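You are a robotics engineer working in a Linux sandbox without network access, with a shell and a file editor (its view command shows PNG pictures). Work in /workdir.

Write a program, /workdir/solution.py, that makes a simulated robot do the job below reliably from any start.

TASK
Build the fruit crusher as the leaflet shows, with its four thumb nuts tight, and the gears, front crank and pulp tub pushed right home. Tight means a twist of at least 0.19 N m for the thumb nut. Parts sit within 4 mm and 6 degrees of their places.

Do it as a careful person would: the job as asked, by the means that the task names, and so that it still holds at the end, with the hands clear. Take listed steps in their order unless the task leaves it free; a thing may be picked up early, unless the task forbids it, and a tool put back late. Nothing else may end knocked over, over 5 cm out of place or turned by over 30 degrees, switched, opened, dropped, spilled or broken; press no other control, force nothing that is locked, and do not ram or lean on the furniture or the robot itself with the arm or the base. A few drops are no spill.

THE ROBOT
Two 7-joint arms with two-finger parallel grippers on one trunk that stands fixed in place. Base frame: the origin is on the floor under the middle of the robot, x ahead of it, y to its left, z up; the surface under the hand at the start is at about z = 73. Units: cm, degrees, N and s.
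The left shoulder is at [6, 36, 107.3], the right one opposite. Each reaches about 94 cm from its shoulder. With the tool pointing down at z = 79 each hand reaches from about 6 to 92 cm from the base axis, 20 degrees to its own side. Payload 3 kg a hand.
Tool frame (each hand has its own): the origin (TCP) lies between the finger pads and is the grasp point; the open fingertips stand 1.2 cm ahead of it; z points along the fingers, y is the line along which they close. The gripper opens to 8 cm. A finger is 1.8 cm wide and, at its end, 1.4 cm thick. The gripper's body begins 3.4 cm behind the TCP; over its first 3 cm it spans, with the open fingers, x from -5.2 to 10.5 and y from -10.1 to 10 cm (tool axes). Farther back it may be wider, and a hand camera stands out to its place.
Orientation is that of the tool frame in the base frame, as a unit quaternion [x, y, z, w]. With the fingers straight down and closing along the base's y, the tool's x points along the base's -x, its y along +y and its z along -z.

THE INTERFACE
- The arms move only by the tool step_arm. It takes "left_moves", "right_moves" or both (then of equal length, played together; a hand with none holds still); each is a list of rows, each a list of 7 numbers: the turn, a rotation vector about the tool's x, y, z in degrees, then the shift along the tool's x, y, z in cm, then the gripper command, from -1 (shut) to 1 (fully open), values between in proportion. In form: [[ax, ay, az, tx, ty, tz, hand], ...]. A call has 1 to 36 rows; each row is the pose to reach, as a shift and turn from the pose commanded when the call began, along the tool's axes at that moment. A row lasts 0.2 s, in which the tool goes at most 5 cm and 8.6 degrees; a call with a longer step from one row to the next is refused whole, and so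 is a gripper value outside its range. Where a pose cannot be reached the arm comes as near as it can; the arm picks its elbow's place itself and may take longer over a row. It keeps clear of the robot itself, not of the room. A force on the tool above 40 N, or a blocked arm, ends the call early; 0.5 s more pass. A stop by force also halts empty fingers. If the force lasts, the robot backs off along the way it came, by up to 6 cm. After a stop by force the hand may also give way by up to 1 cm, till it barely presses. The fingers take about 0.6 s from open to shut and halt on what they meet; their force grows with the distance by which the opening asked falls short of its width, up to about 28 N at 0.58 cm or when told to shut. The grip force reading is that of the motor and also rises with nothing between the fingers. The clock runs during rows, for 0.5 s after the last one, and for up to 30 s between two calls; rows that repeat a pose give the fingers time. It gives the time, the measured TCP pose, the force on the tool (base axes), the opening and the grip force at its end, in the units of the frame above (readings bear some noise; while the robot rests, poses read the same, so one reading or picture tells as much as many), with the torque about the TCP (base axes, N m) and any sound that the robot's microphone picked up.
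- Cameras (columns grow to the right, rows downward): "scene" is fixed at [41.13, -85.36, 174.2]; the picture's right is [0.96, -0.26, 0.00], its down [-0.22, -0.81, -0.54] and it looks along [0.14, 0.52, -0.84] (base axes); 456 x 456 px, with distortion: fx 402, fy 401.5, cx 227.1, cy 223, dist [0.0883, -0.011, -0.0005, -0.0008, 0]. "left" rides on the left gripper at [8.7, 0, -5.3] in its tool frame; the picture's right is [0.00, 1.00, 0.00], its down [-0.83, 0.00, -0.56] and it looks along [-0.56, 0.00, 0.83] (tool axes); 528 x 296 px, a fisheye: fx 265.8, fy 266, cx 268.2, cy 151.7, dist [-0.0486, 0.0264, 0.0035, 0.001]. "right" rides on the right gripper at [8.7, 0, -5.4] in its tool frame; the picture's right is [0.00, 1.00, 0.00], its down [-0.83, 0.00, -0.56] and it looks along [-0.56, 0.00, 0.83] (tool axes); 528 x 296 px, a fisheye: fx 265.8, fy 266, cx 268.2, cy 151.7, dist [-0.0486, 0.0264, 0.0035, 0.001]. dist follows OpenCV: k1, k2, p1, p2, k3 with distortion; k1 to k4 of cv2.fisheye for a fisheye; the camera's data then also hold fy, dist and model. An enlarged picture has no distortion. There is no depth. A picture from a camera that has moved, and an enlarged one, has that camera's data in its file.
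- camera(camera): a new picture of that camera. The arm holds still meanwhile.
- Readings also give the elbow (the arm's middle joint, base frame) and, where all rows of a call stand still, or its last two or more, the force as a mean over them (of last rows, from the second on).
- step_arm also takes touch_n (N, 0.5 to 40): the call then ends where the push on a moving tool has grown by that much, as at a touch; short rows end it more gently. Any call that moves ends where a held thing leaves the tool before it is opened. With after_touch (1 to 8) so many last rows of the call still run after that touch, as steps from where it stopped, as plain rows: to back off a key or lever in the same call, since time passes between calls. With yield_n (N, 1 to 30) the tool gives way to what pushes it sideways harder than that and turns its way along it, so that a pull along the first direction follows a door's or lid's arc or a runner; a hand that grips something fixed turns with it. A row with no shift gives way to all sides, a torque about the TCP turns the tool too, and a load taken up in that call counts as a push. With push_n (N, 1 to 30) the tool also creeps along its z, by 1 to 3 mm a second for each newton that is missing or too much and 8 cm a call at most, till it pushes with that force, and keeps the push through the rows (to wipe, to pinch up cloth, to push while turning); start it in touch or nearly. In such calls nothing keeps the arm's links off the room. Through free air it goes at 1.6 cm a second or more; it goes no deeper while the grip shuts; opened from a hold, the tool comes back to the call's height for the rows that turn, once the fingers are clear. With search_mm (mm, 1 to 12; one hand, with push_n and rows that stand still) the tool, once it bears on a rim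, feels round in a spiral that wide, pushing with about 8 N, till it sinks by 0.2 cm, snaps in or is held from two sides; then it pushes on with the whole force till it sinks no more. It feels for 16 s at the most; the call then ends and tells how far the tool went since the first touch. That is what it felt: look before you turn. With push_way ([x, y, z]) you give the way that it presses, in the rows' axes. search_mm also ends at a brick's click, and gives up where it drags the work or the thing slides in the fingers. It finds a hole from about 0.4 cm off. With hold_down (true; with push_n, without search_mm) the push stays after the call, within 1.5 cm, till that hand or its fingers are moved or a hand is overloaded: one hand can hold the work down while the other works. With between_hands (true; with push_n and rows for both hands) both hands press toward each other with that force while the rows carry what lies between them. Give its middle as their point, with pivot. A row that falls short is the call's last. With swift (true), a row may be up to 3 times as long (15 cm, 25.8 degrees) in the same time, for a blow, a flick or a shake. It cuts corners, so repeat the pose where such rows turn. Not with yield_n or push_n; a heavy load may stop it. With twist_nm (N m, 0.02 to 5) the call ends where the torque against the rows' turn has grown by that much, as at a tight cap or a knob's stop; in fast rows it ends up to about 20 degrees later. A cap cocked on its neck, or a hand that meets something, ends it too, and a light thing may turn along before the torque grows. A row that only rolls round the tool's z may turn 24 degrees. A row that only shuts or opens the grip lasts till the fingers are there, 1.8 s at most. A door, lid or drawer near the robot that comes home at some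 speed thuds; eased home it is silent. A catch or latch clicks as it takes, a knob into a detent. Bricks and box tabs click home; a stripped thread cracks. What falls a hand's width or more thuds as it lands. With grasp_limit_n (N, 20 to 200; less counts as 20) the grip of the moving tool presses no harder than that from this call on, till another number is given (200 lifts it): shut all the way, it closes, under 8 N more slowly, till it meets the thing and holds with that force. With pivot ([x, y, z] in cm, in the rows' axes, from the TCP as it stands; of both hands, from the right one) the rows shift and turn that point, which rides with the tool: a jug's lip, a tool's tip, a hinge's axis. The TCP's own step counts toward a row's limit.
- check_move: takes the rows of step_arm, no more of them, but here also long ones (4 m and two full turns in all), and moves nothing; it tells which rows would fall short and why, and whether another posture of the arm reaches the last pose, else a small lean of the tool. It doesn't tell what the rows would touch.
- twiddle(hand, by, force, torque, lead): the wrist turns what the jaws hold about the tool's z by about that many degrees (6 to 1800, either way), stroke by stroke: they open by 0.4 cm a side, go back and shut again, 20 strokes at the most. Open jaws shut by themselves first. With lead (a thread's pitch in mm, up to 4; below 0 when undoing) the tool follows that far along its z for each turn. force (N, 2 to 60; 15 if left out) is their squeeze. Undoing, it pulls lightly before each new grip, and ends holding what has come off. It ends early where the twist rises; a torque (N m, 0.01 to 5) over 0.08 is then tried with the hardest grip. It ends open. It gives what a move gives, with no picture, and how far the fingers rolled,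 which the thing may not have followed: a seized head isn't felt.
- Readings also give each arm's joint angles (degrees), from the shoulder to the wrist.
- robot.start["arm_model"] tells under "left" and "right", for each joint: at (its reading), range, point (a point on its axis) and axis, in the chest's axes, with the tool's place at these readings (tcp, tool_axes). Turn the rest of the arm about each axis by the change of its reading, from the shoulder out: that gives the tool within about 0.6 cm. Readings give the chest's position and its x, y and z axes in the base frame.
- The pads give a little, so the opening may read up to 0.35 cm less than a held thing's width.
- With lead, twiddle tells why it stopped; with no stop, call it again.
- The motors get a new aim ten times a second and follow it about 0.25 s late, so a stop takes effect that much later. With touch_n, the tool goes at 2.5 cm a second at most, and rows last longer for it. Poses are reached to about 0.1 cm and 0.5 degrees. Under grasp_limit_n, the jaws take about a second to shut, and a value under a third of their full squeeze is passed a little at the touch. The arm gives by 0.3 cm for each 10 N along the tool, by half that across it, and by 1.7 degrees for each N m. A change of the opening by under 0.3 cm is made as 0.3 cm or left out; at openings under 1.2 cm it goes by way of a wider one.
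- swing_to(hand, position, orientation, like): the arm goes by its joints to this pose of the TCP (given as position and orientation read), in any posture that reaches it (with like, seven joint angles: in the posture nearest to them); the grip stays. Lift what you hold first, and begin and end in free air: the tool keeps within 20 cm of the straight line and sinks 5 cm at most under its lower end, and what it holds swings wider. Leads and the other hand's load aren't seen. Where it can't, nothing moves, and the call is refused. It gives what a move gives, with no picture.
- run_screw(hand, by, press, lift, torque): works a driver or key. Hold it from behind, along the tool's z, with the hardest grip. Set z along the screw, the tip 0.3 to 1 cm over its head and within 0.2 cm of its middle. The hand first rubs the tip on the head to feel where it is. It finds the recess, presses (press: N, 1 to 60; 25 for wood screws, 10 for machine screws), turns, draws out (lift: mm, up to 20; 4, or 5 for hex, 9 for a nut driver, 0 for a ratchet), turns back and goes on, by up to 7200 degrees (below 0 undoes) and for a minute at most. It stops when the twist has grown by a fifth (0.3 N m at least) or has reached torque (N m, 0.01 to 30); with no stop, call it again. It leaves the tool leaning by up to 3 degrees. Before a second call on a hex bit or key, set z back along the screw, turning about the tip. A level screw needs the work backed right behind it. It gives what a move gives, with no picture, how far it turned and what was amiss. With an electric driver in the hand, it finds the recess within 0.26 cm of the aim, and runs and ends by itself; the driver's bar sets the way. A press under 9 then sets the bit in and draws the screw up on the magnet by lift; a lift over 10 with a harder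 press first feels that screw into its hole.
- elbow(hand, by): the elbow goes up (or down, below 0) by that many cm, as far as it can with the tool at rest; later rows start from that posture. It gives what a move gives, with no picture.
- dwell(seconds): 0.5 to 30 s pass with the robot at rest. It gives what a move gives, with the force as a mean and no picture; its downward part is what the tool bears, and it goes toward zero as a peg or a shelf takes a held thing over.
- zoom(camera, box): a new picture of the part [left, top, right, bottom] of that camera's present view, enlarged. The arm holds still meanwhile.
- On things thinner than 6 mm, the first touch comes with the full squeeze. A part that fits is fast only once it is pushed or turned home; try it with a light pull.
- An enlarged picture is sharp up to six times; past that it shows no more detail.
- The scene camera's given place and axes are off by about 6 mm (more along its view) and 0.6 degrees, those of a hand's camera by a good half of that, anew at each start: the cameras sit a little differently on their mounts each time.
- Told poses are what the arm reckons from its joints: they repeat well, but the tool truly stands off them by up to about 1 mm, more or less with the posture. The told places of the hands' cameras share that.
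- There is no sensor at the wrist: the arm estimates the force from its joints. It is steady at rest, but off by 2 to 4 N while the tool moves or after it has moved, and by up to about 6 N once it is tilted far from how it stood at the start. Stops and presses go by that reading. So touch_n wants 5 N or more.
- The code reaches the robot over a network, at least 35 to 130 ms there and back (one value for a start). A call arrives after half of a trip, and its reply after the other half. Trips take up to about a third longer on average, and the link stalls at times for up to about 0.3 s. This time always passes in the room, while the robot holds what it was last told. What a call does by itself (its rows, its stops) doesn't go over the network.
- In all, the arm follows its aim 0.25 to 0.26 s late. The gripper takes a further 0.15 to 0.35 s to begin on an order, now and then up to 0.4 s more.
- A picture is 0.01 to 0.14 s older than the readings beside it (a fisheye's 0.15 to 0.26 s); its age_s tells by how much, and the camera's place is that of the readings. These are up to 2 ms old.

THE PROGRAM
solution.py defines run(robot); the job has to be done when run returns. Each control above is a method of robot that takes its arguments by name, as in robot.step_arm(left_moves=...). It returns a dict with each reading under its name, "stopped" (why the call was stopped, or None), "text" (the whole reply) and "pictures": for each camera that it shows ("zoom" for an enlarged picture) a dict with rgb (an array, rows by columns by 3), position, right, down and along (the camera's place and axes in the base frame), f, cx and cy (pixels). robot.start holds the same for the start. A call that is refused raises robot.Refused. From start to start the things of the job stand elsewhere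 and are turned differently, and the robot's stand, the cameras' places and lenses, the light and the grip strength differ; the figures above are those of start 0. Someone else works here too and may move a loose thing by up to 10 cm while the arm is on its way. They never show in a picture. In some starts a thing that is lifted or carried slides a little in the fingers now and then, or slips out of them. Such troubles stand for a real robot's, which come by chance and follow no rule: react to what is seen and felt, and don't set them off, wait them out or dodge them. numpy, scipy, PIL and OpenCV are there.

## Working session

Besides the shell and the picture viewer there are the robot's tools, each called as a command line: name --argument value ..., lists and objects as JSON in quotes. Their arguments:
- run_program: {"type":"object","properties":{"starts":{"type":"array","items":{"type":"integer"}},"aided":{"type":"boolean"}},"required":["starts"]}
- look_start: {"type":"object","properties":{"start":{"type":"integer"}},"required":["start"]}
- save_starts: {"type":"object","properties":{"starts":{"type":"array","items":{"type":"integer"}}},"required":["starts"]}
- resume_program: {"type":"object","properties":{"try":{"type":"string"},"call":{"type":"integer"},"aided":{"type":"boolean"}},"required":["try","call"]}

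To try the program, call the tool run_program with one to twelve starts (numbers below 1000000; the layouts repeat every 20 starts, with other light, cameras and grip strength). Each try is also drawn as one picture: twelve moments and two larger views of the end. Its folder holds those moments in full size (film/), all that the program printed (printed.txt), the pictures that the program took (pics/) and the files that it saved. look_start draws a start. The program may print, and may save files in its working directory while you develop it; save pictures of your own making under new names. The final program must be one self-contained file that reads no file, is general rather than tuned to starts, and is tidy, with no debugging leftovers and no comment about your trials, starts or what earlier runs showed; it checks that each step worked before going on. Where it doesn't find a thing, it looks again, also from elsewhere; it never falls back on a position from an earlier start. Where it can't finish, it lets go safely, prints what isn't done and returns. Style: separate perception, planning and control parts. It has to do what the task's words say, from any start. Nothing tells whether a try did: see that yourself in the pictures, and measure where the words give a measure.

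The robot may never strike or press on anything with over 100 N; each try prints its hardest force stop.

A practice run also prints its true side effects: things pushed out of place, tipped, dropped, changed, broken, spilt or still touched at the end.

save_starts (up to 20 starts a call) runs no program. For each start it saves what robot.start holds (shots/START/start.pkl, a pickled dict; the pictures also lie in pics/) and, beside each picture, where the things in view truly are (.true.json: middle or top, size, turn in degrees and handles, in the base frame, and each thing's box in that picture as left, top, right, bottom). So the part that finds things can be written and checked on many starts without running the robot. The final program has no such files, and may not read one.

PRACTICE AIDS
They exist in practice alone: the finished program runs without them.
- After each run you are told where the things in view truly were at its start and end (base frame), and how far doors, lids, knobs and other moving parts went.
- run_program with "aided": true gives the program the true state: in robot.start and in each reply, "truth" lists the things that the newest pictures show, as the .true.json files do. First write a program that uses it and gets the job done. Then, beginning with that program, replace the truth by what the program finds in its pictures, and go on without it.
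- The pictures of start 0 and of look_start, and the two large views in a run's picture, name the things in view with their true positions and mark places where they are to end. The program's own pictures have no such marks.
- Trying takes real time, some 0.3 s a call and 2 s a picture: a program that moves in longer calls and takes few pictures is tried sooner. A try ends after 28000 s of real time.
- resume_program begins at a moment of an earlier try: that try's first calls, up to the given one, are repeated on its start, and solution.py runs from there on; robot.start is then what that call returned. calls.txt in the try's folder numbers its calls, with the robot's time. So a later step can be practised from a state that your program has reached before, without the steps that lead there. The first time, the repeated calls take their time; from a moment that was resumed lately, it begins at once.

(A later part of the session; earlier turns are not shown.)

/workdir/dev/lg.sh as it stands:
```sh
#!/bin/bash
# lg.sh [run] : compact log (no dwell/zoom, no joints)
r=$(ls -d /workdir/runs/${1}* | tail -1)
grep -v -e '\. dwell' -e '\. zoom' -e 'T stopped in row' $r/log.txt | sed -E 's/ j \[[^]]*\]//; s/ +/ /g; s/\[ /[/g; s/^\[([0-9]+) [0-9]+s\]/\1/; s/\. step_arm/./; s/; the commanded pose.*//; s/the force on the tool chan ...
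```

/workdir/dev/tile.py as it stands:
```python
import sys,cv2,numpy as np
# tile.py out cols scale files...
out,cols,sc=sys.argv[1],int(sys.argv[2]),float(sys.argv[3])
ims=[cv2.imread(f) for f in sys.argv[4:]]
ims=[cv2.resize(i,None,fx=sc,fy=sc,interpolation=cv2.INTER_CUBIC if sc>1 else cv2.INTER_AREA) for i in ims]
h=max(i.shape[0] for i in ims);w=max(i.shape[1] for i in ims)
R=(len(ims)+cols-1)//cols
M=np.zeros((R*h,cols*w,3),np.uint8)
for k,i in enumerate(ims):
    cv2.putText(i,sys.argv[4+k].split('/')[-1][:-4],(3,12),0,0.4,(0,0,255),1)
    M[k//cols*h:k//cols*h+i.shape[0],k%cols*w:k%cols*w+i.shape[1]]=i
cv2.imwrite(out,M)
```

```bash
cd /workdir && dev/lg.sh 037_start186 260 | awk '/===== 9 /{f=1} f' | grep -v -E '^[0-9]+ \. [lr] |T head pan|T stops' | head -150
```

```text
325 ===== 9 rear left thumb nut
325 action Move right nut [46.6 23.49 74.49] -2.481 direct
328 locate nut [0.19 -0.16 -0.04 -0.18 0.01 3.12] 0.823
332 SETBACK rear left thumb nut the part slipped out of the fingers
337 . elbow r 0 {'by': 30} p [20.07 -76.1 111.49] F [1.5 -1.9 -1.7] w 0.0 g 28.8 
337 T right hand out of reach, approached as far as the arm can: row 1
340 likenesses nut [([40.2, 26.4, 76.2], 0.78), ([39.9, 26.6, 74.6], 0.69), ([40.1, 26.5, 74.6], 0.69), ([40.0, 26.5, 76.1], 0.67)]
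349 likenesses nut [([39.9, 26.5, 74.7], 0.92), ([40.0, 26.5, 74.5], 0.71), ([40.0, 26.5, 76.2], 0.68), ([39.9, 26.6, 76.2], 0.55)]
349 make out nut [([39.9, 26.5, 74.6], [0.0, -0.0, -1.0], 0.74), ([39.9, 26.5, 74.6], [-0.0, -0.0, -1.0], 0.74), ([39.9, 26.5, 74.6], [-0.0, 0.0, -1.0], 0.74), ([39.9, 26.5, 74.6], [-0.0, 0.0, -1.0], 0.74)]
349 action Move right nut [59.31 20.54 74.61] -2.199 direct
354 locate nut [0.05 -0.09 -0.03 0.02 -0.11 0.1 ] 0.845
360 load nut [-0.09 0.01 0. 0. 0.52 -0.61] 0.863
364 load nut [-0.12 0.02 0.04 -0.11 0.49 -0.69] 0.853
364 frame [-0.02 0.03 0.05 -0.02 0.21 0.04] 0.682
364 line up [-0.04 -0.03 -1.39 0.01 0.27 0.1 ]
367 load nut [-0.09 0.01 0.03 0.01 0.48 0.16] 0.86
367 frame [-0.08 0.05 0.07 -0.06 0.21 -0.01] 0.75
367 line up [-0.01 0.05 -0.04 -0.26 -0.06 0.91]
368 slide [0.06 -0. -0. 0.25 0.06 0.13] 
369 slide [0.05 0.01 0.69 0.14 0.06 0.01] stopped in row 15 (right hand): TOUCH
370 . twiddle r 0 {'by': 1260, 'force': 18, 'torque': 0.34, 'lead': 1.5} p [73.51 -9.45 90.17] F [1.7 0.6 -1.9] w 3.96 g 0.0 
370 T fingers rolled: 980.0 | strokes: 6
372 . twiddle r 0 {'by': 1260, 'force': 18, 'torque': 0.34, 'lead': 1.5} p [73.5 -9.48 89.89] F [1.4 0.1 -1.9] w 3.86 g 0.0 
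372 T fingers rolled: 910.0 | strokes: 6
374 . twiddle r 0 {'by': 1260, 'force': 18, 'torque': 0.34, 'lead': 1.5} p [73.51 -9.45 89.73] F [1.4 -0.1 -2.9] w 3.88 g 0.1 the twist at the wrist rose to the torque asked for
374 T fingers rolled: 300.0 | strokes: 4 | stopped: the twist at the wrist rose to the torque asked for
376 . twiddle r 0 {'by': 540, 'force': 18, 'torque': 0.34, 'lead': 1.5} p [73.39 -9.47 89.89] F [0.8 -0.3 -2.1] w 3.91 g 0.1 
376 T fingers rolled: 540.0 | strokes: 6
378 . twiddle r 0 {'by': 540, 'force': 18, 'torque': 0.34, 'lead': 1.5} p [73.48 -9.48 89.86] F [1.4 0.2 -2.4] w 4.07 g 0.1 the twist at the wrist rose to the torque asked for
378 T fingers rolled: 275.0 | strokes: 6 | stopped: the twist at the wrist rose to the torque asked for
382 frame [0.01 0.01 0.06 0.04 0.21 -0.01] 0.729
382 inspect nut [8.52 5.61 15.01 0.18 -0.09 0. ] 0.771
382 ===== 10 front left thumb nut
382 action Move right nut [48.83 11.08 74.6 ] -1.119 direct
385 locate nut [0.05 -0.14 -0.1 -0.14 -0.27 -9. ] 0.77
391 load nut [-0.05 0.01 -0.03 -0.22 0.52 0.65] 0.873
395 load nut [-0.11 0.01 0.02 -0.27 0.76 0.6 ] 0.886
395 frame [-0.05 0. 0.05 -0.03 0.19 -0.02] 0.64
395 line up [-0.14 0.04 -1.35 -0.05 -0.01 -0.04]
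398 load nut [-0.07 0.01 -0.02 0.02 0.47 0.31] 0.893
398 frame [-0.07 0.01 0.1 -0.08 0.19 -0.05] 0.721
398 line up [0.09 -0.01 -0.04 0.19 0.28 -0.37]
399 slide [0.03 -0.03 -0.06 0.04 0.07 -0.09] 
400 slide [0.1 -0.02 0.66 0.04 0.07 -0.09] stopped in row 15 (right hand): TOUCH
401 . twiddle r 0 {'by': 1260, 'force': 18, 'torque': 0.34, 'lead': 1.5} p [56.5 -9.47 90.18] F [1.8 1.6 -1. ] w 4.07 g 0.0 
401 T fingers rolled: 980.0 | strokes: 6
403 . twiddle r 0 {'by': 1260, 'force': 18, 'torque': 0.34, 'lead': 1.5} p [56.49 -9.52 89.81] F [2.1 0. -0.2] w 4.07 g 0.0 
403 T fingers rolled: 930.0 | strokes: 6
405 . twiddle r 0 {'by': 1260, 'force': 18, 'torque': 0.34, 'lead': 1.5} p [56.53 -9.45 89.71] F [1.5 -0.3 -0.8] w 3.88 g 0.1 the twist at the wrist rose to the torque asked for
405 T fingers rolled: 249.0 | strokes: 4 | stopped: the twist at the wrist rose to the torque asked for
407 . twiddle r 0 {'by': 540, 'force': 18, 'torque': 0.34, 'lead': 1.5} p [56.48 -9.48 89.88] F [0.2 0. -1.3] w 3.91 g 0.1 the twist at the wrist rose to the torque asked for
407 T fingers rolled: 195.0 | strokes: 4 | stopped: the twist at the wrist rose to the torque asked for
411 frame [0.03 -0.02 0.01 0.08 0.31 -0.02] 0.78
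411 inspect nut [-8.43 5.56 14.95 -0.47 -0.42 -0.14] 0.827
411 ===== 11 rear right thumb nut
411 action Move right nut [42.32 -4.98 74.61] 1.002 direct
414 locate nut [0.05 -0.1 -0.08 -0.07 -0.16 2.63] 0.828
420 load nut [-0.07 -0.02 -0.04 -0.4 0.56 -0.19] 0.912
424 load nut [-0.06 0. 0.01 -0.11 0.37 -0.08] 0.854
424 frame [-0.02 0.01 0.04 0.31 0.35 -0.01] 0.741
424 line up [-0.03 -0.07 -1.41 0.57 0.53 0.09]
427 load nut [-0.06 -0. 0.02 -0.12 0.47 -0.02] 0.904
427 frame [-0.12 -0.01 0.2 0.17 0.29 -0.04] 0.735
427 line up [-0.08 -0.04 0.18 -0.15 0.15 0.01]
428 slide [0.03 -0.06 0.07 -0.31 0.08 -0.02] 
429 slide [0.08 0.02 1.01 0.04 0.08 -0.13] stopped in row 15 (right hand): TOUCH
430 . twiddle r 0 {'by': 1260, 'force': 18, 'torque': 0.34, 'lead': 1.5} p [73.5 -20.65 90.74] F [1.7 0.7 -1.4] w 3.84 g 0.1 
430 T fingers rolled: 1010.0 | strokes: 7
432 . twiddle r 0 {'by': 1260, 'force': 18, 'torque': 0.34, 'lead': 1.5} p [73.51 -20.63 90.35] F [1.9 -0.1 -2.3] w 3.86 g 0.0 
432 T fingers rolled: 900.0 | strokes: 6
434 . twiddle r 0 {'by': 1260, 'force': 18, 'torque': 0.34, 'lead': 1.5} p [73.48 -20.67 90.05] F [1.1 0.9 -1.4] w 3.86 g 0.0 the twist at the wrist rose to the torque asked for
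434 T fingers rolled: 364.0 | strokes: 5 | stopped: the twist at the wrist rose to the torque asked for
436 . twiddle r 0 {'by': 540, 'force': 18, 'torque': 0.34, 'lead': 1.5} p [73.47 -20.72 90.03] F [2.3 1. -1.1] w 3.86 g 0.0 the twist at the wrist rose to the torque asked for
436 T fingers rolled: 1.0 | strokes: 2 | stopped: the twist at the wrist rose to the torque asked for
440 frame [0.03 0.02 -0.02 0.06 0.13 0.02] 0.73
440 inspect nut [8.52 -5.55 14.98 0.25 0.12 0.13] 0.863
440 ===== 12 front right thumb nut
440 action Move right nut [39.88 26.5 74.64] 3.803 DETOUR
443 locate nut [0.05 -0.02 -0.1 -0.03 -0.05 -5.15] 0.86
449 load nut [-0.01 0. -0.03 1.45 -0.57 2.61] 0.922
457 locate nut [-0.7 0.14 -0.01 0.14 -0.11 -1.39] 0.329
460 likenesses nut [([40.3, 20.7, 75.9], 0.59), ([40.5, 21.0, 74.4], 0.56), ([20.5, 11.0, 74.2], 0.34), ([40.4, 20.5, 74.6], 0.34)]
469 likenesses nut [([40.5, 21.0, 74.2], 0.46), ([40.3, 20.8, 75.8], 0.42), ([40.3, 20.2, 74.6], 0.4), ([40.2, 20.1, 76.2], 0.39)]
469 make out nut [([40.3, 21.2, 74.2], [0.21, 0.98, 0.0], 0.87), ([40.4, 21.2, 74.1], [-0.02, 0.99, 0.14], 0.48), ([40.9, 20.6, 73.2], [0.07, 0.0, 1.0], 0.3), ([40.7, 20.6, 75.0], [0.19, -0.22, -0.96], 0.29)]
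469 action Move right nut [40.25 21.2 74.2 ] 4.635 DETOUR
472 . elbow r 0 {'by': 30} p [44.1 18.84 81.21] F [1. 0.4 -0.7] w 3.85 g 0.0 
472 T right hand out of reach, approached as far as the arm can: row 1
474 locate nut [-0.09 0.03 -0.04 -0. -0.01 -0.24] 0.784
480 load nut [0.04 0.02 -0.09 1.54 -1.99 -0.23] 0.813
488 locate nut [-0.38 -0.02 0.09 0.18 -0.26 0.69] 0.649
488 action Move right nut [40.68 21. 74.78] -2.084 direct
492 locate nut [-0.07 -0.03 0.04 -0.29 -0.24 -1.93] 0.59
498 load nut [-0.21 -0.02 0.27 0.68 -5.79 -0.98] 0.889
503 load nut [-0.33 0.01 0.4 0.88 -5.15 -1.59] 0.828
503 frame [-0.04 0.02 0.07 0.12 0.2 0.02] 0.787
503 line up [-0.15 -0.06 -1.33 0.2 -0.52 -0.49]
506 load nut [-0.22 -0. 0.29 0.72 -5.81 -1.71] 0.826
506 frame [-0.05 -0.02 0.07 0.1 0.14 0.01] 0.74
506 line up [0.11 0.01 -0.08 -0.19 0.65 -0.25]
506 SETBACK front right thumb nut the nut sits askew in the fingers
515 locate nut [-0.57 -0.02 0.08 0.13 -0.22 -6.64] 0.58
515 action Move right nut [40.06 20.96 74.92] -2.099 direct
518 locate nut [-0.04 0. 0.06 -0.03 -0.21 4.56] 0.634
524 load nut [-0.27 0.01 0.37 0.84 -5.11 2.67] 0.883
529 load nut [-0.42 0. 0.48 0.95 -4.49 3.32] 0.814
529 frame [-0.04 -0.06 0.04 0.19 0.14 0.22] 0.765
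529 line up [-0.19 -0.03 -1.32 -0.18 -0.21 0.53]
532 load nut [-0.3 -0.01 0.38 1.04 -5.1 3.29] 0.88
532 frame [-0.09 -0.04 0.1 0.14 0.13 0.18] 0.747
532 line up [0.14 -0.05 -0.06 -0.15 0.4 0.45]
532 SETBACK front right thumb nut the nut sits askew in the fingers
541 locate nut [-0.48 -0.01 -0.01 0.26 -0.44 3.95] 0.621
541 action Move right nut [39.53 20.95 74.94] -2.091 direct
544 locate nut [0.12 0.03 -0.17 0.12 -0.02 -0.9 ] 0.582
550 load nut [-0.03 -0. 0.27 0.8 -4.65 2.63] 0.929
555 load nut [-0.1 -0. 0.31 0.95 -4.55 2.32] 0.875
555 frame [-0.06 -0.05 0.09 0.14 0.14 0.06] 0.759
555 line up [-0.13 -0.01 -1.32 0.2 -0.03 -0.2 ]
558 load nut [-0.06 -0. 0.27 0.68 -4.72 2.43] 0.89
558 frame [0.02 -0.04 0.07 0.13 0.35 -0.02] 0.716
558 line up [0.03 -0.04 -0.15 -0.08 0.35 -0.16]
558 SETBACK front right thumb nut the nut sits askew in the fingers
565 T heard: thud, thud
567 locate nut [-0.69 0.04 -0.04 -0.07 -0.1 3.56] 0.046
570 likenesses nut [([36.9, 26.1, 75.8], 0.42), ([37.1, 26.5, 74.4], 0.39), ([20.2, 10.9, 74.3], 0.31), ([20.7, 10.8, 75.8], 0.31)]
579 likenesses nut [([37.4, 30.0, 75.8], 0.26), ([37.0, 29.0, 74.3], 0.18), ([37.3, 28.3, 76.2], 0.18), ([36.9, 28.5, 75.8], 0.17)]
579 make out nut [([37.4, 29.9, 76.0], [0.03, 0.98, 0.22], 0.12), ([37.4, 30.2, 74.9], [0.09, 0.98, -0.2], 0.09)]
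588 likenesses nut [([18.4, 6.4, 76.2], 0.25), ([17.8, 7.1, 76.3], 0.21), ([17.0, 13.3, 74.3], 0.17), ([17.3, 12.6, 75.8], 0.16)]
588 make out nut []
589 T right hand out of reach, approached as far as the arm can: row 5 (row 5: the arm would meet the other arm; short by 1.7 cm and 6.0 degrees)
590 T right hand out of reach, approached as far as the arm can: row 1 (row 1: the arm would meet the other arm; short by 0.8 cm and 3.0 degrees)
590 SETBACK front right thumb nut the right arm fell short 
594 likenesses nut [([36.8, -21.0, 75.8], 0.56), ([54.8, -23.8, 76.2], 0.4), ([47.2, -31.7, 75.9], 0.4), ([73.1, -23.5, 76.2], 0.4)]
603 likenesses nut [([32.4, -20.8, 74.3], 0.27), ([31.6, -19.7, 76.3], 0.23), ([32.6, -21.0, 75.9], 0.21), ([31.0, -20.1, 74.2], 0.2)]
603 make out nut [([32.5, -20.9, 74.7], [0.09, 0.99, -0.1], 0.16), ([32.3, -20.8, 74.1], [-0.0, 0.98, 0.21], 0.13)]
612 likenesses nut [([55.1, -24.0, 76.3], 0.29), ([59.2, -23.5, 75.9], 0.24), ([55.0, -24.0, 76.2], 0.23), ([57.1, -23.4, 75.8], 0.19)]
612 make out nut [([55.1, -24.1, 74.9], [0.03, -0.11, 0.99], 0.22), ([55.1, -24.0, 74.9], [-0.03, 0.06, 1.0], 0.21)]
621 likenesses nut [([50.9, -33.7, 75.9], 0.4), ([51.3, -33.8, 74.2], 0.37), ([47.7, -31.8, 74.2], 0.35), ([47.6, -31.6, 75.8], 0.35)]
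621 make out nut [([47.3, -31.7, 74.9], [-0.04, 0.99, 0.1], 0.34), ([47.4, -31.7, 74.8], [0.04, 0.96, 0.29], 0.33), ([46.9, -32.6, 74.4], [-0.18, 0.19, -0.97], 0.24), ([46.9, -32.6, 74.4], [0.17, -0.18, -0.97], 0.23)]
630 likenesses nut [([74.7, -21.6, 75.9], 0.38), ([74.2, -23.9, 75.9], 0.37), ([75.1, -21.7, 74.2], 0.24), ([74.5, -23.7, 76.2], 0.24)]
630 make out nut [([74.3, -23.9, 75.1], [0.19, 0.98, 0.12], 0.34), ([74.8, -21.8, 75.4], [0.12, 0.99, 0.07], 0.33), ([74.2, -23.9, 74.1], [-0.17, 0.98, -0.06], 0.23), ([74.4, -22.1, 75.6], [0.06, 1.0, 0.01], 0.16)]
633 likenesses nut [([52.7, -33.7, 75.9], 0.52), ([35.4, -31.4, 74.3], 0.41), ([28.2, -28.7, 74.2], 0.39), ([36.9, -19.9, 76.3], 0.35)]
642 likenesses nut [([47.6, -32.0, 76.2], 0.44), ([53.1, -33.7, 74.2], 0.42), ([53.3, -33.5, 75.9], 0.4), ([47.5, -32.4, 74.5], 0.34)]
642 make out nut [([53.1, -33.5, 74.3], [0.18, 0.95, 0.27], 0.35), ([47.0, -32.3, 74.0], [-0.04, -0.01, -1.0], 0.33), ([52.8, -33.6, 74.5], [0.03, 1.0, 0.08], 0.32), ([46.9, -32.3, 74.0], [0.02, -0.01, -1.0], 0.31)]
651 likenesses nut [([30.4, -29.6, 74.2], 0.33), ([31.5, -28.7, 74.2], 0.26), ([31.6, -29.1, 75.8], 0.26), ([30.7, -28.1, 75.9], 0.16)]
651 make out nut [([31.5, -28.7, 74.5], [0.02, 0.97, 0.24], 0.15), ([31.7, -29.3, 76.9], [0.09, 0.97, 0.24], 0.14), ([30.4, -29.6, 74.1], [-0.01, 0.97, 0.24], 0.13), ([30.8, -29.3, 73.9], [0.09, 0.87, 0.49], 0.1)]
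656 . elbow r 0 {'by': 30} p [29.28 -24.44 90.83] F [1.5 0.6 -2.2] w 7.99 g 0.2 
656 T right hand out of reach, approached as far as the arm can: row 1
661 likenesses nut [([25.6, -27.5, 75.9], 0.36), ([25.1, -27.6, 74.3], 0.35), ([24.4, -26.8, 75.9], 0.3), ([23.2, -28.7, 74.6], 0.29)]
661 make out nut [([24.8, -26.7, 77.1], [-0.08, 0.98, 0.17], 0.38), ([25.8, -27.3, 75.6], [0.1, 0.98, 0.19], 0.35), ([25.0, -26.5, 76.0], [0.03, 1.0, -0.09], 0.3), ([25.9, -27.6, 76.1], [0.13, 0.99, -0.11], 0.28)]
```

```bash
cd /workdir
ls runs/037_start186 | grep '^o' | sed -n '1,400p' | tr '\n' ' ' | cut -c1-1800; cat src/34_scene.py; cat dev/mk.sh; cat dev/env.py | head -80
```

```text
o0082.jpg o0088.jpg o0103.jpg o0108.jpg o0114.jpg o0118.jpg o0121.jpg o0128.jpg o0134.jpg o0140.jpg o0144.jpg o0147.jpg o0154.jpg o0160.jpg o0166.jpg o0170.jpg o0173.jpg o0180.jpg o0185.jpg o0191.jpg o0196.jpg o0199.jpg o0206.jpg o0212.jpg o0219.jpg o0223.jpg o0226.jpg o0234.jpg o0237.jpg o0244.jpg o0249.jpg o0252.jpg o0260.jpg o0263.jpg o0269.jpg o0274.jpg o0277.jpg o0284.jpg o0288.jpg o0294.jpg o0302.jpg o0305.jpg o0311.jpg o0315.jpg o0318.jpg o0325.jpg o0328.jpg o0349.jpg o0354.jpg o0360.jpg o0364.jpg o0367.jpg o0382.jpg o0385.jpg o0391.jpg o0395.jpg o0398.jpg o0411.jpg o0414.jpg o0420.jpg o0424.jpg o0427.jpg o0440.jpg o0443.jpg o0449.jpg o0457.jpg o0469.jpg o0474.jpg o0480.jpg o0488.jpg o0492.jpg o0498.jpg o0503.jpg o0506.jpg o0515.jpg o0518.jpg o0524.jpg o0529.jpg o0532.jpg o0541.jpg o0544.jpg o0550.jpg o0555.jpg o0558.jpg o0567.jpg o1132.jpg 


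def on_table(view, shape, pose, level, others):
    """Whether the table's colour shows round a body."""
    corners = apply(pose, shape.corners) * [1, 1, 0]
    outward = ring(0.8, level, 24)
    points = corners[np.argmax(outward @ corners.T, axis=1)] + outward
    points = points[view.shows(view.project(points)) & view.in_sight(points, [(shape, pose), *others], 0.1)]
    return view.coloured("table", view.project(points)).sum() > 0.3 * len(points)


def overlap(first, second):
    """Whether two bodies share a good part of the smaller one's ground."""
    small, large = sorted((ConvexHull(apply(pose, shape.corners)[:, :2])
                           for shape, pose in (first, second)), key=lambda hull: hull.volume)
    rim = small.points[small.vertices]
    return (outside_by(large, (rim + rim.mean(axis=0)) / 2) < 0).mean() > 0.25


class Thing:
    def __init__(self, kind, pose):
        self.kind, self.shape, self.pose = kind, SHAPES[kind], pose
        self.fitted = kind == "frame"
        self.bore_known = False

    @property
    def middle(self):
        return apply(self.pose, self.shape.middle)


class Scene:
    """What the robot believes to stand where."""

    def __init__(self):
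        self.level = TABLE_Z
        self.things = []
        self.footprints = np.zeros((0, 2))

    @property
    def frame(self):
        return self.things[0].pose

    @property
    def ground(self):
        """The part of the table that is known to be there, since things have stood round it."""
        return ConvexHull(self.footprints)

    def add(self, kind, pose):
        self.things.append(Thing(kind, pose))
        self.footprints = np.vstack([self.footprints, apply(pose, SHAPES[kind].corners)[:, :2]])
        for load, place in RACK_LOADS.get(kind, ()):
            self.add(load, pose @ place)

    def move_frame(self, pose):
        """Takes a fresh measure of the frame; all that is fitted goes with it."""
        change = pose @ inverse(self.frame)
        for thing in self.things:
            if thing.fitted:
                thing.pose = from_twist(to_twist(change @ thing.pose))

    def loose(self, kind):
        return [thing for thing in self.things if thing.kind == kind and not thing.fitted]

    def fitted_at(self, kind, place):
        """The fitted part of a kind that lies nearest a place on the frame, if any is near."""
        for thing in self.things:
            near = gap(thing.pose, self.frame @ place)[0] < 3.5 or COUNTS.get(kind) == 1
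            if thing.kind == kind and thing.fitted and near:
                return thing
        return None

    def bodies(self, *without):
        return [(thing.shape, thing.pose) for thing in self.things if thing not in without]

    def sightings(self, views, finder, most):
        """(pose, support) of things that the views bear out and nothing known accounts for."""
        known, shape = self.bodies(), finder.shape

        def best_apart(results, least, count):
            kept = []
            for pose, rating in sorted(results, key=lambda result: -result[1]):
                rivals = known + [(shape, other) for other, _ in kept]
                if rating > least and not any(overlap((shape, pose), rival) for rival in rivals):
                    kept.append((pose, rating))
            return kept[:count]

        def in_all_views(pose):
            lengths = np.array([view.edges_of(shape, pose, known)[3].sum() for view in views])
            fits = [(fit([view], shape, pose, ON_TABLE / 2, known, reaches=(4, 2)), length ** 2)
                    for view, length in zip(views, lengths) if length >= 0.4 * lengths.max()]
            mean = np.average([[*twist_between(pose, found), rating] for (found, rating), _ in fits],
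                              axis=0, weights=[weight for _, weight in fits])
            whole = max(view.shows(view.project(apply(pose, shape.corners))).mean() for view in views)
            return nudged(pose, mean[:6]), mean[6] * (whole if shape.radius < 20 else 1)

        glimpses = [result for view in views
                    for result in finder.find(view, self.level, known, most + 2)
                    if on_table(view, shape, result[0], self.level, known)]
        checked = [in_all_views(nudged(pose, [0, 0, 0, 0, 0, yaw]))
                   for pose, _ in best_apart(glimpses, 0.35, most + 4) for yaw in (0, 180)]
        note('sightings', finder.kind, [(p[:2, 3].round(1).tolist(), round(float(r), 2)) for p, r in checked])  #D
        return best_apart(checked, 0.4, most)

    def missing(self):
        """How many things of each kind are yet to be found."""
        return collections.Counter(COUNTS) - collections.Counter(thing.kind for thing in self.things)

    def take_stock(self, views):
        """Adds the missing things that the views show standing upright on the table."""
        for kind in COUNTS:
            if wanted := self.missing()[kind]:
                for pose, _ in self.sightings(views, Finder(kind), wanted):
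                    self.add(kind, pose)

    def fresh(self, kind, results, least):
        """The well supported (pose, support) pairs that aren't known things, the best first."""
        taken = np.reshape([thing.middle for thing in self.things if thing.kind == kind], (-1, 3))
        return [(pose, rating) for pose, rating in sorted(results, key=lambda result: -result[1])
                if rating > least
                and (np.abs(taken - apply(pose, SHAPES[kind].middle)) > [1.1, 1.1, 3]).any(axis=1).all()]

    def likenesses(self, view, kind):
        """Poses at which a view from above may show a missing thing, the likeliest first.

        It may lie any way up, on the table, on the frame's board or back in its rack.
        """
        known, shape = self.bodies(), SHAPES[kind]
        found = [result for attitude in RESTS[kind] for finder in [Finder(kind, attitude)]
                 for height in (0, BOARD_TOP)
                 for result in finder.find(view, self.level + height, known, 2)]
        slots = [rack.pose @ place for rack in self.things
                 for load, place in RACK_LOADS.get(rack.kind, ()) if load == kind]
        found += [search([view], shape, slot, [0.1, 0.5, 0.1, 1, 12, 1], known, slot) for slot in slots]
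        note('likenesses', kind, [(p[:3, 3].round(1).tolist(), round(float(r), 2)) for p, r in self.fresh(kind, found, 0)[:4]])  #D
        return [pose for pose, _ in self.fresh(kind, found, 0.25)]

    def make_out(self, views, kind):
        """Adds a missing thing if close views, the first of them from above, agree on it."""
        known, shape = self.bodies(), SHAPES[kind]
        swivel = min(6, 20 / shape.radius)
        results = []
        for pose in self.likenesses(views[0], kind)[:6]:
            pivot = shift(*apply(pose, shape.middle))
            for yaw in range(0, 360, 90 if kind == "block" else 180):
                turned = pivot @ turn(Z, yaw) @ inverse(pivot) @ pose
                results.append(search(views, shape, turned, [0.25, 0.25, 0.5, *[swivel] * 3], known, pivot))
        note('make out', kind, [(p[:3, 3].round(1).tolist(), p[2, :3].round(2).tolist(), round(float(r), 2)) for p, r in self.fresh(kind, results, 0)[:4]])  #D
        for pose, _ in self.fresh(kind, results, SURE)[:1]:
            [show(view, [(shape, pose)], known, 'made out') for view in views]  #D
            self.add(kind, pose)
#!/bin/bash
# mk.sh LAST [run step]  -> dev build, optionally resuming at a step of a run
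cd /workdir
if [ -n "$2" ]; then f=$(ls runs/$2*/state_$(printf %02d $3)_*.pkl | tail -1); echo "RESUME='$(base64 -w0 $f)'" > /tmp/cfg.py; echo $f; else echo "RESUME=None" > /tmp/cfg.py; fi
echo "LAST=$1" >> /tmp/cfg.py
dev/build.sh /tmp/cfg.py dev/x_run.py $EXTRA
import os
os.environ['OMP_NUM_THREADS']=os.environ['OPENBLAS_NUM_THREADS']='1'
import json,sys,glob,time,pickle
for _f in sorted(glob.glob('/workdir/src/*.py')): exec(compile(open(_f).read(),_f,'exec'))
np.set_printoptions(suppress=True,linewidth=160)
def load(f):
    c=json.load(open(f[:-4]+'.json'));c['rgb']=cv2.imread(f)[:,:,::-1].copy();v=View(c,np.eye(4),8);v.name=f;return v
def draw(v,items,sc=1.0,txt=None):
    im=cv2.resize(v.rgb[:,:,::-1],None,fx=sc,fy=sc,interpolation=cv2.INTER_CUBIC if sc>1 else cv2.INTER_AREA)
    for k,(sh,T) in enumerate(items):
        _,px,_,_=v.edges_of(sh,T,[o for j,o in enumerate(items) if j!=k])
        for p in px: cv2.circle(im,tuple(np.round(((p+.5)*sc-.5)*16).astype(int)),8,(255,0,255),-1,cv2.LINE_AA,4)
    if txt: cv2.putText(im,txt,(3,14),0,0.45,(0,0,255),1)
    return im
def tile(ims,cols,out):
    ims=list(ims)
    while len(ims)%cols: ims.append(np.zeros_like(ims[0]))
    cv2.imwrite(out,np.vstack([np.hstack(ims[i:i+cols]) for i in range(0,len(ims),cols)]))
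def loadrun(run):
    run=run if '/' in run else glob.glob(f'/workdir/runs/{run}*')[0]
    recs=[]
    with open(run+'/views.pkl','rb') as f:
        while True:
            try: recs.append(pickle.load(f))
            except EOFError: break
    files=sorted(glob.glob(run+'/pics/*_zoom.png'),key=lambda f:int(f.split('/')[-1].split('_')[0]))[-len(recs):]
    out=[]
    for f,r in zip(files,recs):
        v=load(f); v.__dict__.update(r); v.screens=hand_bodies(v.tool,v.opening)[:3]; v.pose=v.corrected(r['correction'] if r['correction'].shape==(6,) else np.zeros(6)); out.append(v)
    return out
def note(*a): pass
NAMES={'bearing block':'block','fluted roller':'roller','gear':'gear','keeper bar':'bar','crank':'crank','hopper':'hopper','pulp tub':'tub','thumb nut':'nut'}
def truth(start):
    seen={}
    for f in glob.glob(f'/workdir/shots/{start%20}/pics/*.true.json'):
        for t in json.load(open(f))['things']: seen[(t['name'],tuple(t['centre']))]=(NAMES[t['name']],np.array(t['centre']),t['yaw'])
    return list(seen.values())
FRAMES=[(60,-20),(60,-15),(45,-10),(60,-10),(60,-15),(55,-15),(65,-15),(50,-10),(55,-5),(55,-5),(55,-5),(60,-5),(45,-5),(60,-25),(55,-10),(60,-20),(60,-5),(75,-15),(45,-25),(65,-25)]
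def survey_views(run):
    V=loadrun(run); fr=np.load(os.path.dirname(V[0].name)+'/../frame.npy'); fr=shift(*fr[:3,3])@turn(Z,heading(fr[:3,0])); out=[]
    for side in ('left','right'):
        W=[v for v in V if v.side==side]; pads=[v for v in W if v.opening<7]; k=W.index(pads[-1]); fv=[v for v in W[k+1:k+5] if v.focal>505]
        c,f=calibrate(fv,pads,fr)
        for v in W:
            if v not in pads: v.pose=v.corrected(c); out.append(v)
    return out,f
def show(*a): pass
def keep_view(*a): pass
class FakeRobot: pass
def restore(run, step):
    d=pickle.load(open(sorted(glob.glob(f'/workdir/runs/{run}*/state_{step:02d}_*.pkl'))[-1],'rb'))
    r=FakeRobot(); r.start=dict(d['start'],pictures=d['pics']); b=Builder(r)
    for a in (b.left,b.right): a.__dict__.update(d['arms'][a.side]); b.frames[a]=d['frames'][a.side]
    b.arm,b.scene.level,b.headroom=getattr(b,d['arm']),d['level'],d['headroom']
    for t in d['things']: b.scene.things.append(Thing(t['kind'],t['pose'])); b.scene.things[-1].__dict__.update(t)
    b.headroom=b.headroom or 6.5
    b.scene.footprints = d.get('footprints', np.vstack([apply(t.pose, t.shape.corners)[:, :2] for t in b.scene.things]))
    return b
def shown(run):
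    run=glob.glob(f'/workdir/runs/{run}*')[0]; out={}
    with open(run+'/shown.pkl','rb') as f:
        while True:
            try: d=pickle.load(f); out[d['call']]=d
            except EOFError: break
    return out
def srun(k): return f'{24+k//10:03d}_start{100+k}'
def topmap(b, extra=(), txt='', sc=3.6):
    im=np.full((int(90*sc),int(130*sc),3),255,np.uint8)
    P=lambda p:np.round(np.c_[(58-p[:,1])*sc,(102-p[:,0])*sc]).astype(np.int32)
    col={'block':(0,120,255),'nut':(0,0,0),'gear':(0,200,230),'frame':(0,130,0),'crank':(0,130,0)}
    for a in (b.left,b.right):
        for r in (27,80): cv2.circle(im,tuple(P(a.kinematics.shoulder[None])[0].tolist()),int(r*sc),(255,200,200) if a is b.left else (200,200,255),1,cv2.LINE_AA)
    for t in b.scene.things:
        for s in t.shape.solids: cv2.polylines(im,[cv2.convexHull(P(apply(t.pose,s)))],True,col.get(t.kind,(110,110,110)),1,cv2.LINE_AA)
    for sh,T,c in extra:
        for s in sh.solids: cv2.polylines(im,[cv2.convexHull(P(apply(T,s)))],True,c,1,cv2.LINE_AA)
    cv2.putText(im,txt,(3,16),0,0.55,(0,0,255),1); cv2.rectangle(im,(0,0),im.shape[1::-1],(0,0,0))
    return im
def why(b,thing,tools,opening):
    out=[]
```

```bash
cd /workdir && grep -h -B1 'would meet' runs/03[3-7]*/log.txt | grep -v '^--' | sed -E 's/ F \[[^]]*\] M \[[^]]*\]//' | cut -c1-230 | awk 'NR<=40'; grep -c 'would meet' runs/03[3-7]*/log.txt | grep -v ':0'; grep -h -o '(row [0-9]*: [^;]*' runs/03*/log.txt | sed -E 's/row [0-9]+//' | sort | uniq -c
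```

```text
[427 1173s]   . step_arm r 21 [ -3.17  -3.75  66.63  -7.14   0.23 -13.01  -1.  ]  p [25.23 28.86 91.94] w 2.46 g 36.6 j [  20   67   77   92  -67   77 -188] 
[427 1173s]     T right hand out of reach, approached as far as the arm can: row 5 (row 5: the arm would meet the other arm; short by 0.9 cm and 0.0 degrees) | head pan, tilt: [-4.1, 54.4] | stops so far: 1, the hardest at 84 N
[188 453s]   . step_arm r 20 [-28.89  -4.11  80.28  58.66  28.55  19.04   0.23]  p [39.09 29.45 87.9 ] w 4.9 g 0.0 j [ 37  72  65  64 -85  97 -48] 
[188 453s]     T right hand out of reach, approached as far as the arm can: row 3 (row 3: the arm would meet the other arm; short by 3.5 cm and 0.0 degrees)
[362 1158s]   . step_arm r 20 [ -4.15  -3.    62.23  -6.82   1.89 -12.94  -1.  ]  p [25.27 28.86 91.56] w 2.58 g 33.1 j [  29   49   57   94  -45   63 -181] 
[362 1158s]     T right hand out of reach, approached as far as the arm can: row 5 (row 5: the arm would meet the other arm; short by 1.4 cm and 0.0 degrees)
[589 2147s]   . step_arm r 18 [  35.3    15.8  -111.89  -22.85    7.11  -22.05    1.  ]  p [19.09 14.61 94.79] w 7.99 g 0.0 j [ 69   8   6 128   1  50  35] 
[589 2147s]     T right hand out of reach, approached as far as the arm can: row 5 (row 5: the arm would meet the other arm; short by 1.7 cm and 6.0 degrees)
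[590 2148s]   . step_arm r 13 [ 26.03  18.19 -87.08 -18.16  -6.83 -17.6    1.  ]  p [19.08 14.62 94.91] w 7.99 g 0.0 j [ 69   8   6 128   1  50  35] 
[590 2148s]     T right hand out of reach, approached as far as the arm can: row 1 (row 1: the arm would meet the other arm; short by 0.8 cm and 3.0 degrees)
[234 647s]   . step_arm r 17 [-46.37 -45.73  83.25   7.56   0.22   4.42  -0.07]  p [27.31 17.33 84.18] w 3.66 g 0.0 j [ 82  27  -7 121 -56  43 -44] 
[234 647s]     T right hand out of reach, approached as far as the arm can: row 5 (row 5: the arm would meet the other arm; short by 0.7 cm and 7.0 degrees)
[235 648s]   . step_arm r 12 [-38.19 -38.19  63.8    2.81  -2.79   4.58  -0.07]  p [27.29 17.34 84.19] w 3.66 g 0.0 j [ 82  27  -7 121 -56  43 -44] 
[235 648s]     T right hand out of reach, approached as far as the arm can: row 1 (row 1: the arm would meet the other arm; short by 0.2 cm and 3.0 degrees)
[237 650s]   . step_arm r 18 [-43.63   4.61  93.19  41.68  40.57  13.65  -0.07]  p [27.31 17.33 84.31] w 3.66 g 0.1 j [ 82  27  -7 121 -56  43 -44] 
[237 650s]     T right hand out of reach, approached as far as the arm can: row 1 (row 1: the arm would meet the other arm; short by 1.7 cm and 0.0 degrees)
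[678 2335s]   . step_arm l 21 [ -4.52  -0.27  17.61 -22.07  11.91 -26.67  -1.  ]  p [ 23.66 -22.45 101.84] w 2.4 g 31.3 j [ 36  17  44 110 -31  59 -81] 
[678 2335s]     T left hand out of reach, approached as far as the arm can: row 18 (row 18: the arm would meet the other arm; short by 2.1 cm and 1.0 degrees)
[679 2336s]   . step_arm l 4 [-1.23  0.28  3.3  -4.71  2.32 -1.27 -1.  ]  p [ 23.66 -22.43 101.84] w 2.4 g 30.9 j [ 36  17  44 110 -31  59 -81] 
[679 2336s]     T left hand out of reach, approached as far as the arm can: row 1 (row 1: the arm would meet the other arm; short by 0.9 cm and 1.0 degrees)
[697 2385s]   . step_arm l 21 [ -4.79   0.73  17.72 -21.85  11.73 -27.72  -1.  ]  p [ 23.39 -22.56 102.94] w 2.4 g 30.7 j [ 35  17  45 110 -31  61 -82] 
[697 2385s]     T left hand out of reach, approached as far as the arm can: row 18 (row 18: the arm would meet the other arm; short by 1.7 cm and 1.0 degrees)
[698 2386s]   . step_arm l 4 [-0.96  0.67  2.92 -4.42  2.26 -1.14 -1.  ]  p [ 23.41 -22.54 102.96] w 2.4 g 31.2 j [ 35  17  45 110 -31  61 -82] 
[698 2386s]     T left hand out of reach, approached as far as the arm can: row 1 (row 1: the arm would meet the other arm; short by 0.9 cm and 1.0 degrees)
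[716 2436s]   . step_arm l 21 [ -4.26   0.21  18.11 -22.17  11.55 -26.6   -1.  ]  p [ 23.54 -22.54 101.93] w 2.4 g 31.1 j [ 33  19  47 109 -32  61 -81] 
[716 2436s]     T left hand out of reach, approached as far as the arm can: row 18 (row 18: the arm would meet the other arm; short by 1.8 cm and 1.0 degrees)
[717 2437s]   . step_arm l 4 [-1.1   0.55  2.96 -4.53  2.27 -1.25 -1.  ]  p [ 23.56 -22.53 101.94] w 2.4 g 31.1 j [ 33  18  47 109 -32  61 -81] 
[717 2437s]     T left hand out of reach, approached as far as the arm can: row 1 (row 1: the arm would meet the other arm; short by 0.9 cm and 1.0 degrees)
[736 2483s]   . step_arm l 21 [ -4.84  -0.16  17.94 -22.23  11.52 -26.68  -1.  ]  p [ 23.58 -22.49 101.92] w 2.4 g 31.2 j [ 42  16  37 110 -28  58 -84] 
[736 2483s]     T left hand out of reach, approached as far as the arm can: row 18 (row 18: the arm would meet the other arm; short by 2.1 cm and 1.0 degrees)
[737 2484s]   . step_arm l 4 [-0.82  0.24  3.02 -4.66  2.31 -1.17 -1.  ]  p [ 23.45 -22.48 101.92] w 2.4 g 30.8 j [ 42  16  37 110 -28  58 -83] 
[737 2484s]     T left hand out of reach, approached as far as the arm can: row 1 (row 1: the arm would meet the other arm; short by 0.8 cm and 0.0 degrees)
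[755 2532s]   . step_arm l 21 [ -4.77   0.14  18.14 -22.14  11.45 -26.66  -1.  ]  p [ 23.69 -22.5  101.85] w 2.4 g 30.8 j [ 41  16  39 110 -30  58 -82] 
[755 2532s]     T left hand out of reach, approached as far as the arm can: row 18 (row 18: the arm would meet the other arm; short by 2.1 cm and 1.0 degrees)
[756 2533s]   . step_arm l 4 [-1.04  0.11  3.3  -4.7   2.26 -1.33 -1.  ]  p [ 23.72 -22.48 101.88] w 2.4 g 31.1 j [ 41  16  39 110 -30  58 -82] 
[756 2533s]     T left hand out of reach, approached as far as the arm can: row 1 (row 1: the arm would meet the other arm; short by 0.9 cm and 1.0 degrees)
[774 2581s]   . step_arm l 21 [ -4.54  -0.13  18.1  -22.22  11.54 -26.54  -1.  ]  p [ 23.52 -22.67 101.92] w 2.4 g 31.1 j [ 40  16  40 110 -29  59 -83] 
[774 2581s]     T left hand out of reach, approached as far as the arm can: row 18 (row 18: the arm would meet the other arm; short by 1.8 cm and 1.0 degrees)
[775 2582s]   . step_arm l 4 [-1.17  0.51  2.86 -4.52  2.14 -1.22 -1.  ]  p [ 23.52 -22.65 101.89] w 2.4 g 31.1 j [ 40  16  40 110 -29  59 -83] 
[775 2582s]     T left hand out of reach, approached as far as the arm can: row 1 (row 1: the arm would meet the other arm; short by 0.9 cm and 1.0 degrees)
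runs/033_start162/log.txt:1
runs/033_start171/log.txt:1
runs/037_start182/log.txt:1
runs/037_start186/log.txt:2
runs/037_start188/log.txt:3
runs/037_start198/log.txt:12
      2 (: the arm is stretched
     20 (: the arm would meet the other arm
```

```bash
cd /workdir && python3 dev/tile.py /tmp/a.png 3 0.7 runs/037_start186/o04{57,74,88,92}.jpg runs/037_start186/o05{44,67}.jpg; grep -n -A14 '^RESTS' src/*.py; sed -n '/^def hand_bodies/,/^$/p;/^FINGER/,/^def hand/p' src/20_models.py; dev/lg.sh 037_start188 250 | awk '$1>=222 && $1<=242'
```

```text
src/20_models.py:184:RESTS = dict.fromkeys(COUNTS, [np.eye(4)]) | {
src/20_models.py-185-    "block": [np.eye(4), turn(X, 90), turn(Y, 90), turn(X, 180)],
src/20_models.py-186-    "nut": [np.eye(4), turn(X, 76), turn(X, 180)], "roller": [turn(Y, roll) for roll in (0, 30, 60)],
src/20_models.py-187-    "gear": [turn(Y, 15), turn(X, 90)], "crank": [np.eye(4), turn(Y, 180)]}
src/20_models.py-188-POINTING_DOWN = turn(Y, 180)
src/20_models.py-189-
src/20_models.py-190-
src/20_models.py-191-def hand_bodies(tool, opening):
src/20_models.py-192-    """The hand as (shape, pose) pairs."""
src/20_models.py-193-    return [(FINGER, tool @ shift(y=opening / 2)),
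src/20_models.py-194-            (FINGER, tool @ turn(Z, 180) @ shift(y=opening / 2)), (PALM, tool), (WRIST, tool)]
FINGER, PALM, WRIST = finger_shape(), palm_shape(), wrist_shape()
RACK_LOADS = {
    "roller rack": [("roller", shift(side * 4.22, 0, 3.65) @ turn(Y, side * 7.5))
                    for side in SIGNS],
    "gear rack": [("gear", shift(0, side * 2.7, 4.07) @ turn(Y, -15)) for side in SIGNS]}
COUNTS = {"leaflet": 1, "roller rack": 1, "gear rack": 1, "hopper": 1, "tub": 1, "bar": 2,
          "crank": 1, "block": 4, "nut": 4, "roller": 2, "gear": 2}
# The attitudes in which a thing may come to lie after a fall.
RESTS = dict.fromkeys(COUNTS, [np.eye(4)]) | {
    "block": [np.eye(4), turn(X, 90), turn(Y, 90), turn(X, 180)],
    "nut": [np.eye(4), turn(X, 76), turn(X, 180)], "roller": [turn(Y, roll) for roll in (0, 30, 60)],
    "gear": [turn(Y, 15), turn(X, 90)], "crank": [np.eye(4), turn(Y, 180)]}
POINTING_DOWN = turn(Y, 180)


def hand_bodies(tool, opening):
def hand_bodies(tool, opening):
    """The hand as (shape, pose) pairs."""
    return [(FINGER, tool @ shift(y=opening / 2)),
            (FINGER, tool @ turn(Z, 180) @ shift(y=opening / 2)), (PALM, tool), (WRIST, tool)]
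222 . r 1 [0. 0. 0. 0. 0. 0. -1.] p [31.4 18.65 75.29] F [0.3 -0.8 0.5] w 3.26 g 28.0 
223 . r 7 [0. -0. 0. -2.51 0.04 -4.32 -1. ] p [31.34 18.65 80.28] F [-1.5 -0.4 -1.4] w 3.26 g 27.9 
225 load block [0.01 0. 0. 0. 0.73 0.15] 0.905
226 . r 14 [-7.69 32.63 -32.16 -3.7 4.17 -3.6 -1. ] p [27.3 17.17 85.35] F [1.7 0.2 -3.1] w 3.26 g 27.7 
227 . r 13 [11.68 41.7 -25.61 1.88 -2.24 -1.5 -1. ] p [29.7 18.7 86.91] F [0.2 -3.2 -0.9] w 3.26 g 28.3 
228 . r 1 [-0.16 -0.03 0.06 0.04 0. 0.02 -1. ] {'touch_n': 14} p [29.81 18.63 86.89] F [0.5 -2.7 -0.5] w 3.26 g 28.5 
229 . r 30 [-0.16 0.12 0.05 -8.52 -0.09 8.4 -1. ] {'touch_n': 10} p [29.78 18.73 74.88] F [0.2 -0.5 -0.1] w 3.26 g 27.6 
230 . r 1 [0. 0. 0. 0. 0. 0. 0.02] p [29.77 18.73 74.93] F [0.2 -0.1 0.8] w 4.06 g 0.1 
231 . r 8 [0. 0. 0. 0. 0. -7.5 0.02] p [24.46 18.06 80.19] F [0.9 -1. 0. ] w 4.06 g 0.2 
233 locate block [0.1 -0.02 -0.17 -0.3 -0.23 -1.97] 0.517
233 action Move right block [30.95 18.84 74.32] -0.611 direct
234 . r 17 [-46.37 -45.73 83.25 7.56 0.22 4.42 -0.07] p [27.31 17.33 84.18] F [0.8 -0.2 0.4] w 3.66 g 0.0 
234 T right hand out of reach, approached as far as the arm can: row 5 (row 5: the arm would meet the other arm; short by 0.7 cm and 7.0 degrees)
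235 . r 12 [-38.19 -38.19 63.8 2.81 -2.79 4.58 -0.07] p [27.29 17.34 84.19] F [0.7 -0.2 0.3] w 3.66 g 0.0 
235 T right hand out of reach, approached as far as the arm can: row 1 (row 1: the arm would meet the other arm; short by 0.2 cm and 3.0 degrees)
235 SETBACK front right bearing block the right arm fell short 
236 action Move left block [30.95 18.84 74.32] -0.609 direct
237 . r 18 [-43.63 4.61 93.19 41.68 40.57 13.65 -0.07] p [27.31 17.33 84.31] F [0.5 -0.2 -0.1] w 3.66 g 0.1 
237 T right hand out of reach, approached as far as the arm can: row 1 (row 1: the arm would meet the other arm; short by 1.7 cm and 0.0 degrees)
238 . r 15 [-43.63 4.61 93.19 41.59 40.59 13.73 -0.07] p [58.71 -32.02 96.35] F [3. 0.4 -0.2] w 3.66 g 0.1 
239 . r 18 [-30.09 3.37 118.12 59.59 10.27 2.8 -0.07] p [20.17 -75.98 111.84] F [-0.4 1. 0. ] w 3.66 g 0.2 
240 . elbow r 0 {'by': 30} p [20.26 -75.99 111.78] F [-0.6 -1. -0.2] w 3.66 g 0.0 
240 T right hand out of reach, approached as far as the arm can: row 1
241 . l 21 [5.68 16.46 142.51 42.69 -39.72 29.24 -0.07] p [33. 19.24 82.37] F [-0.1 0.1 0.1] w 3.74 g 0.1 
```

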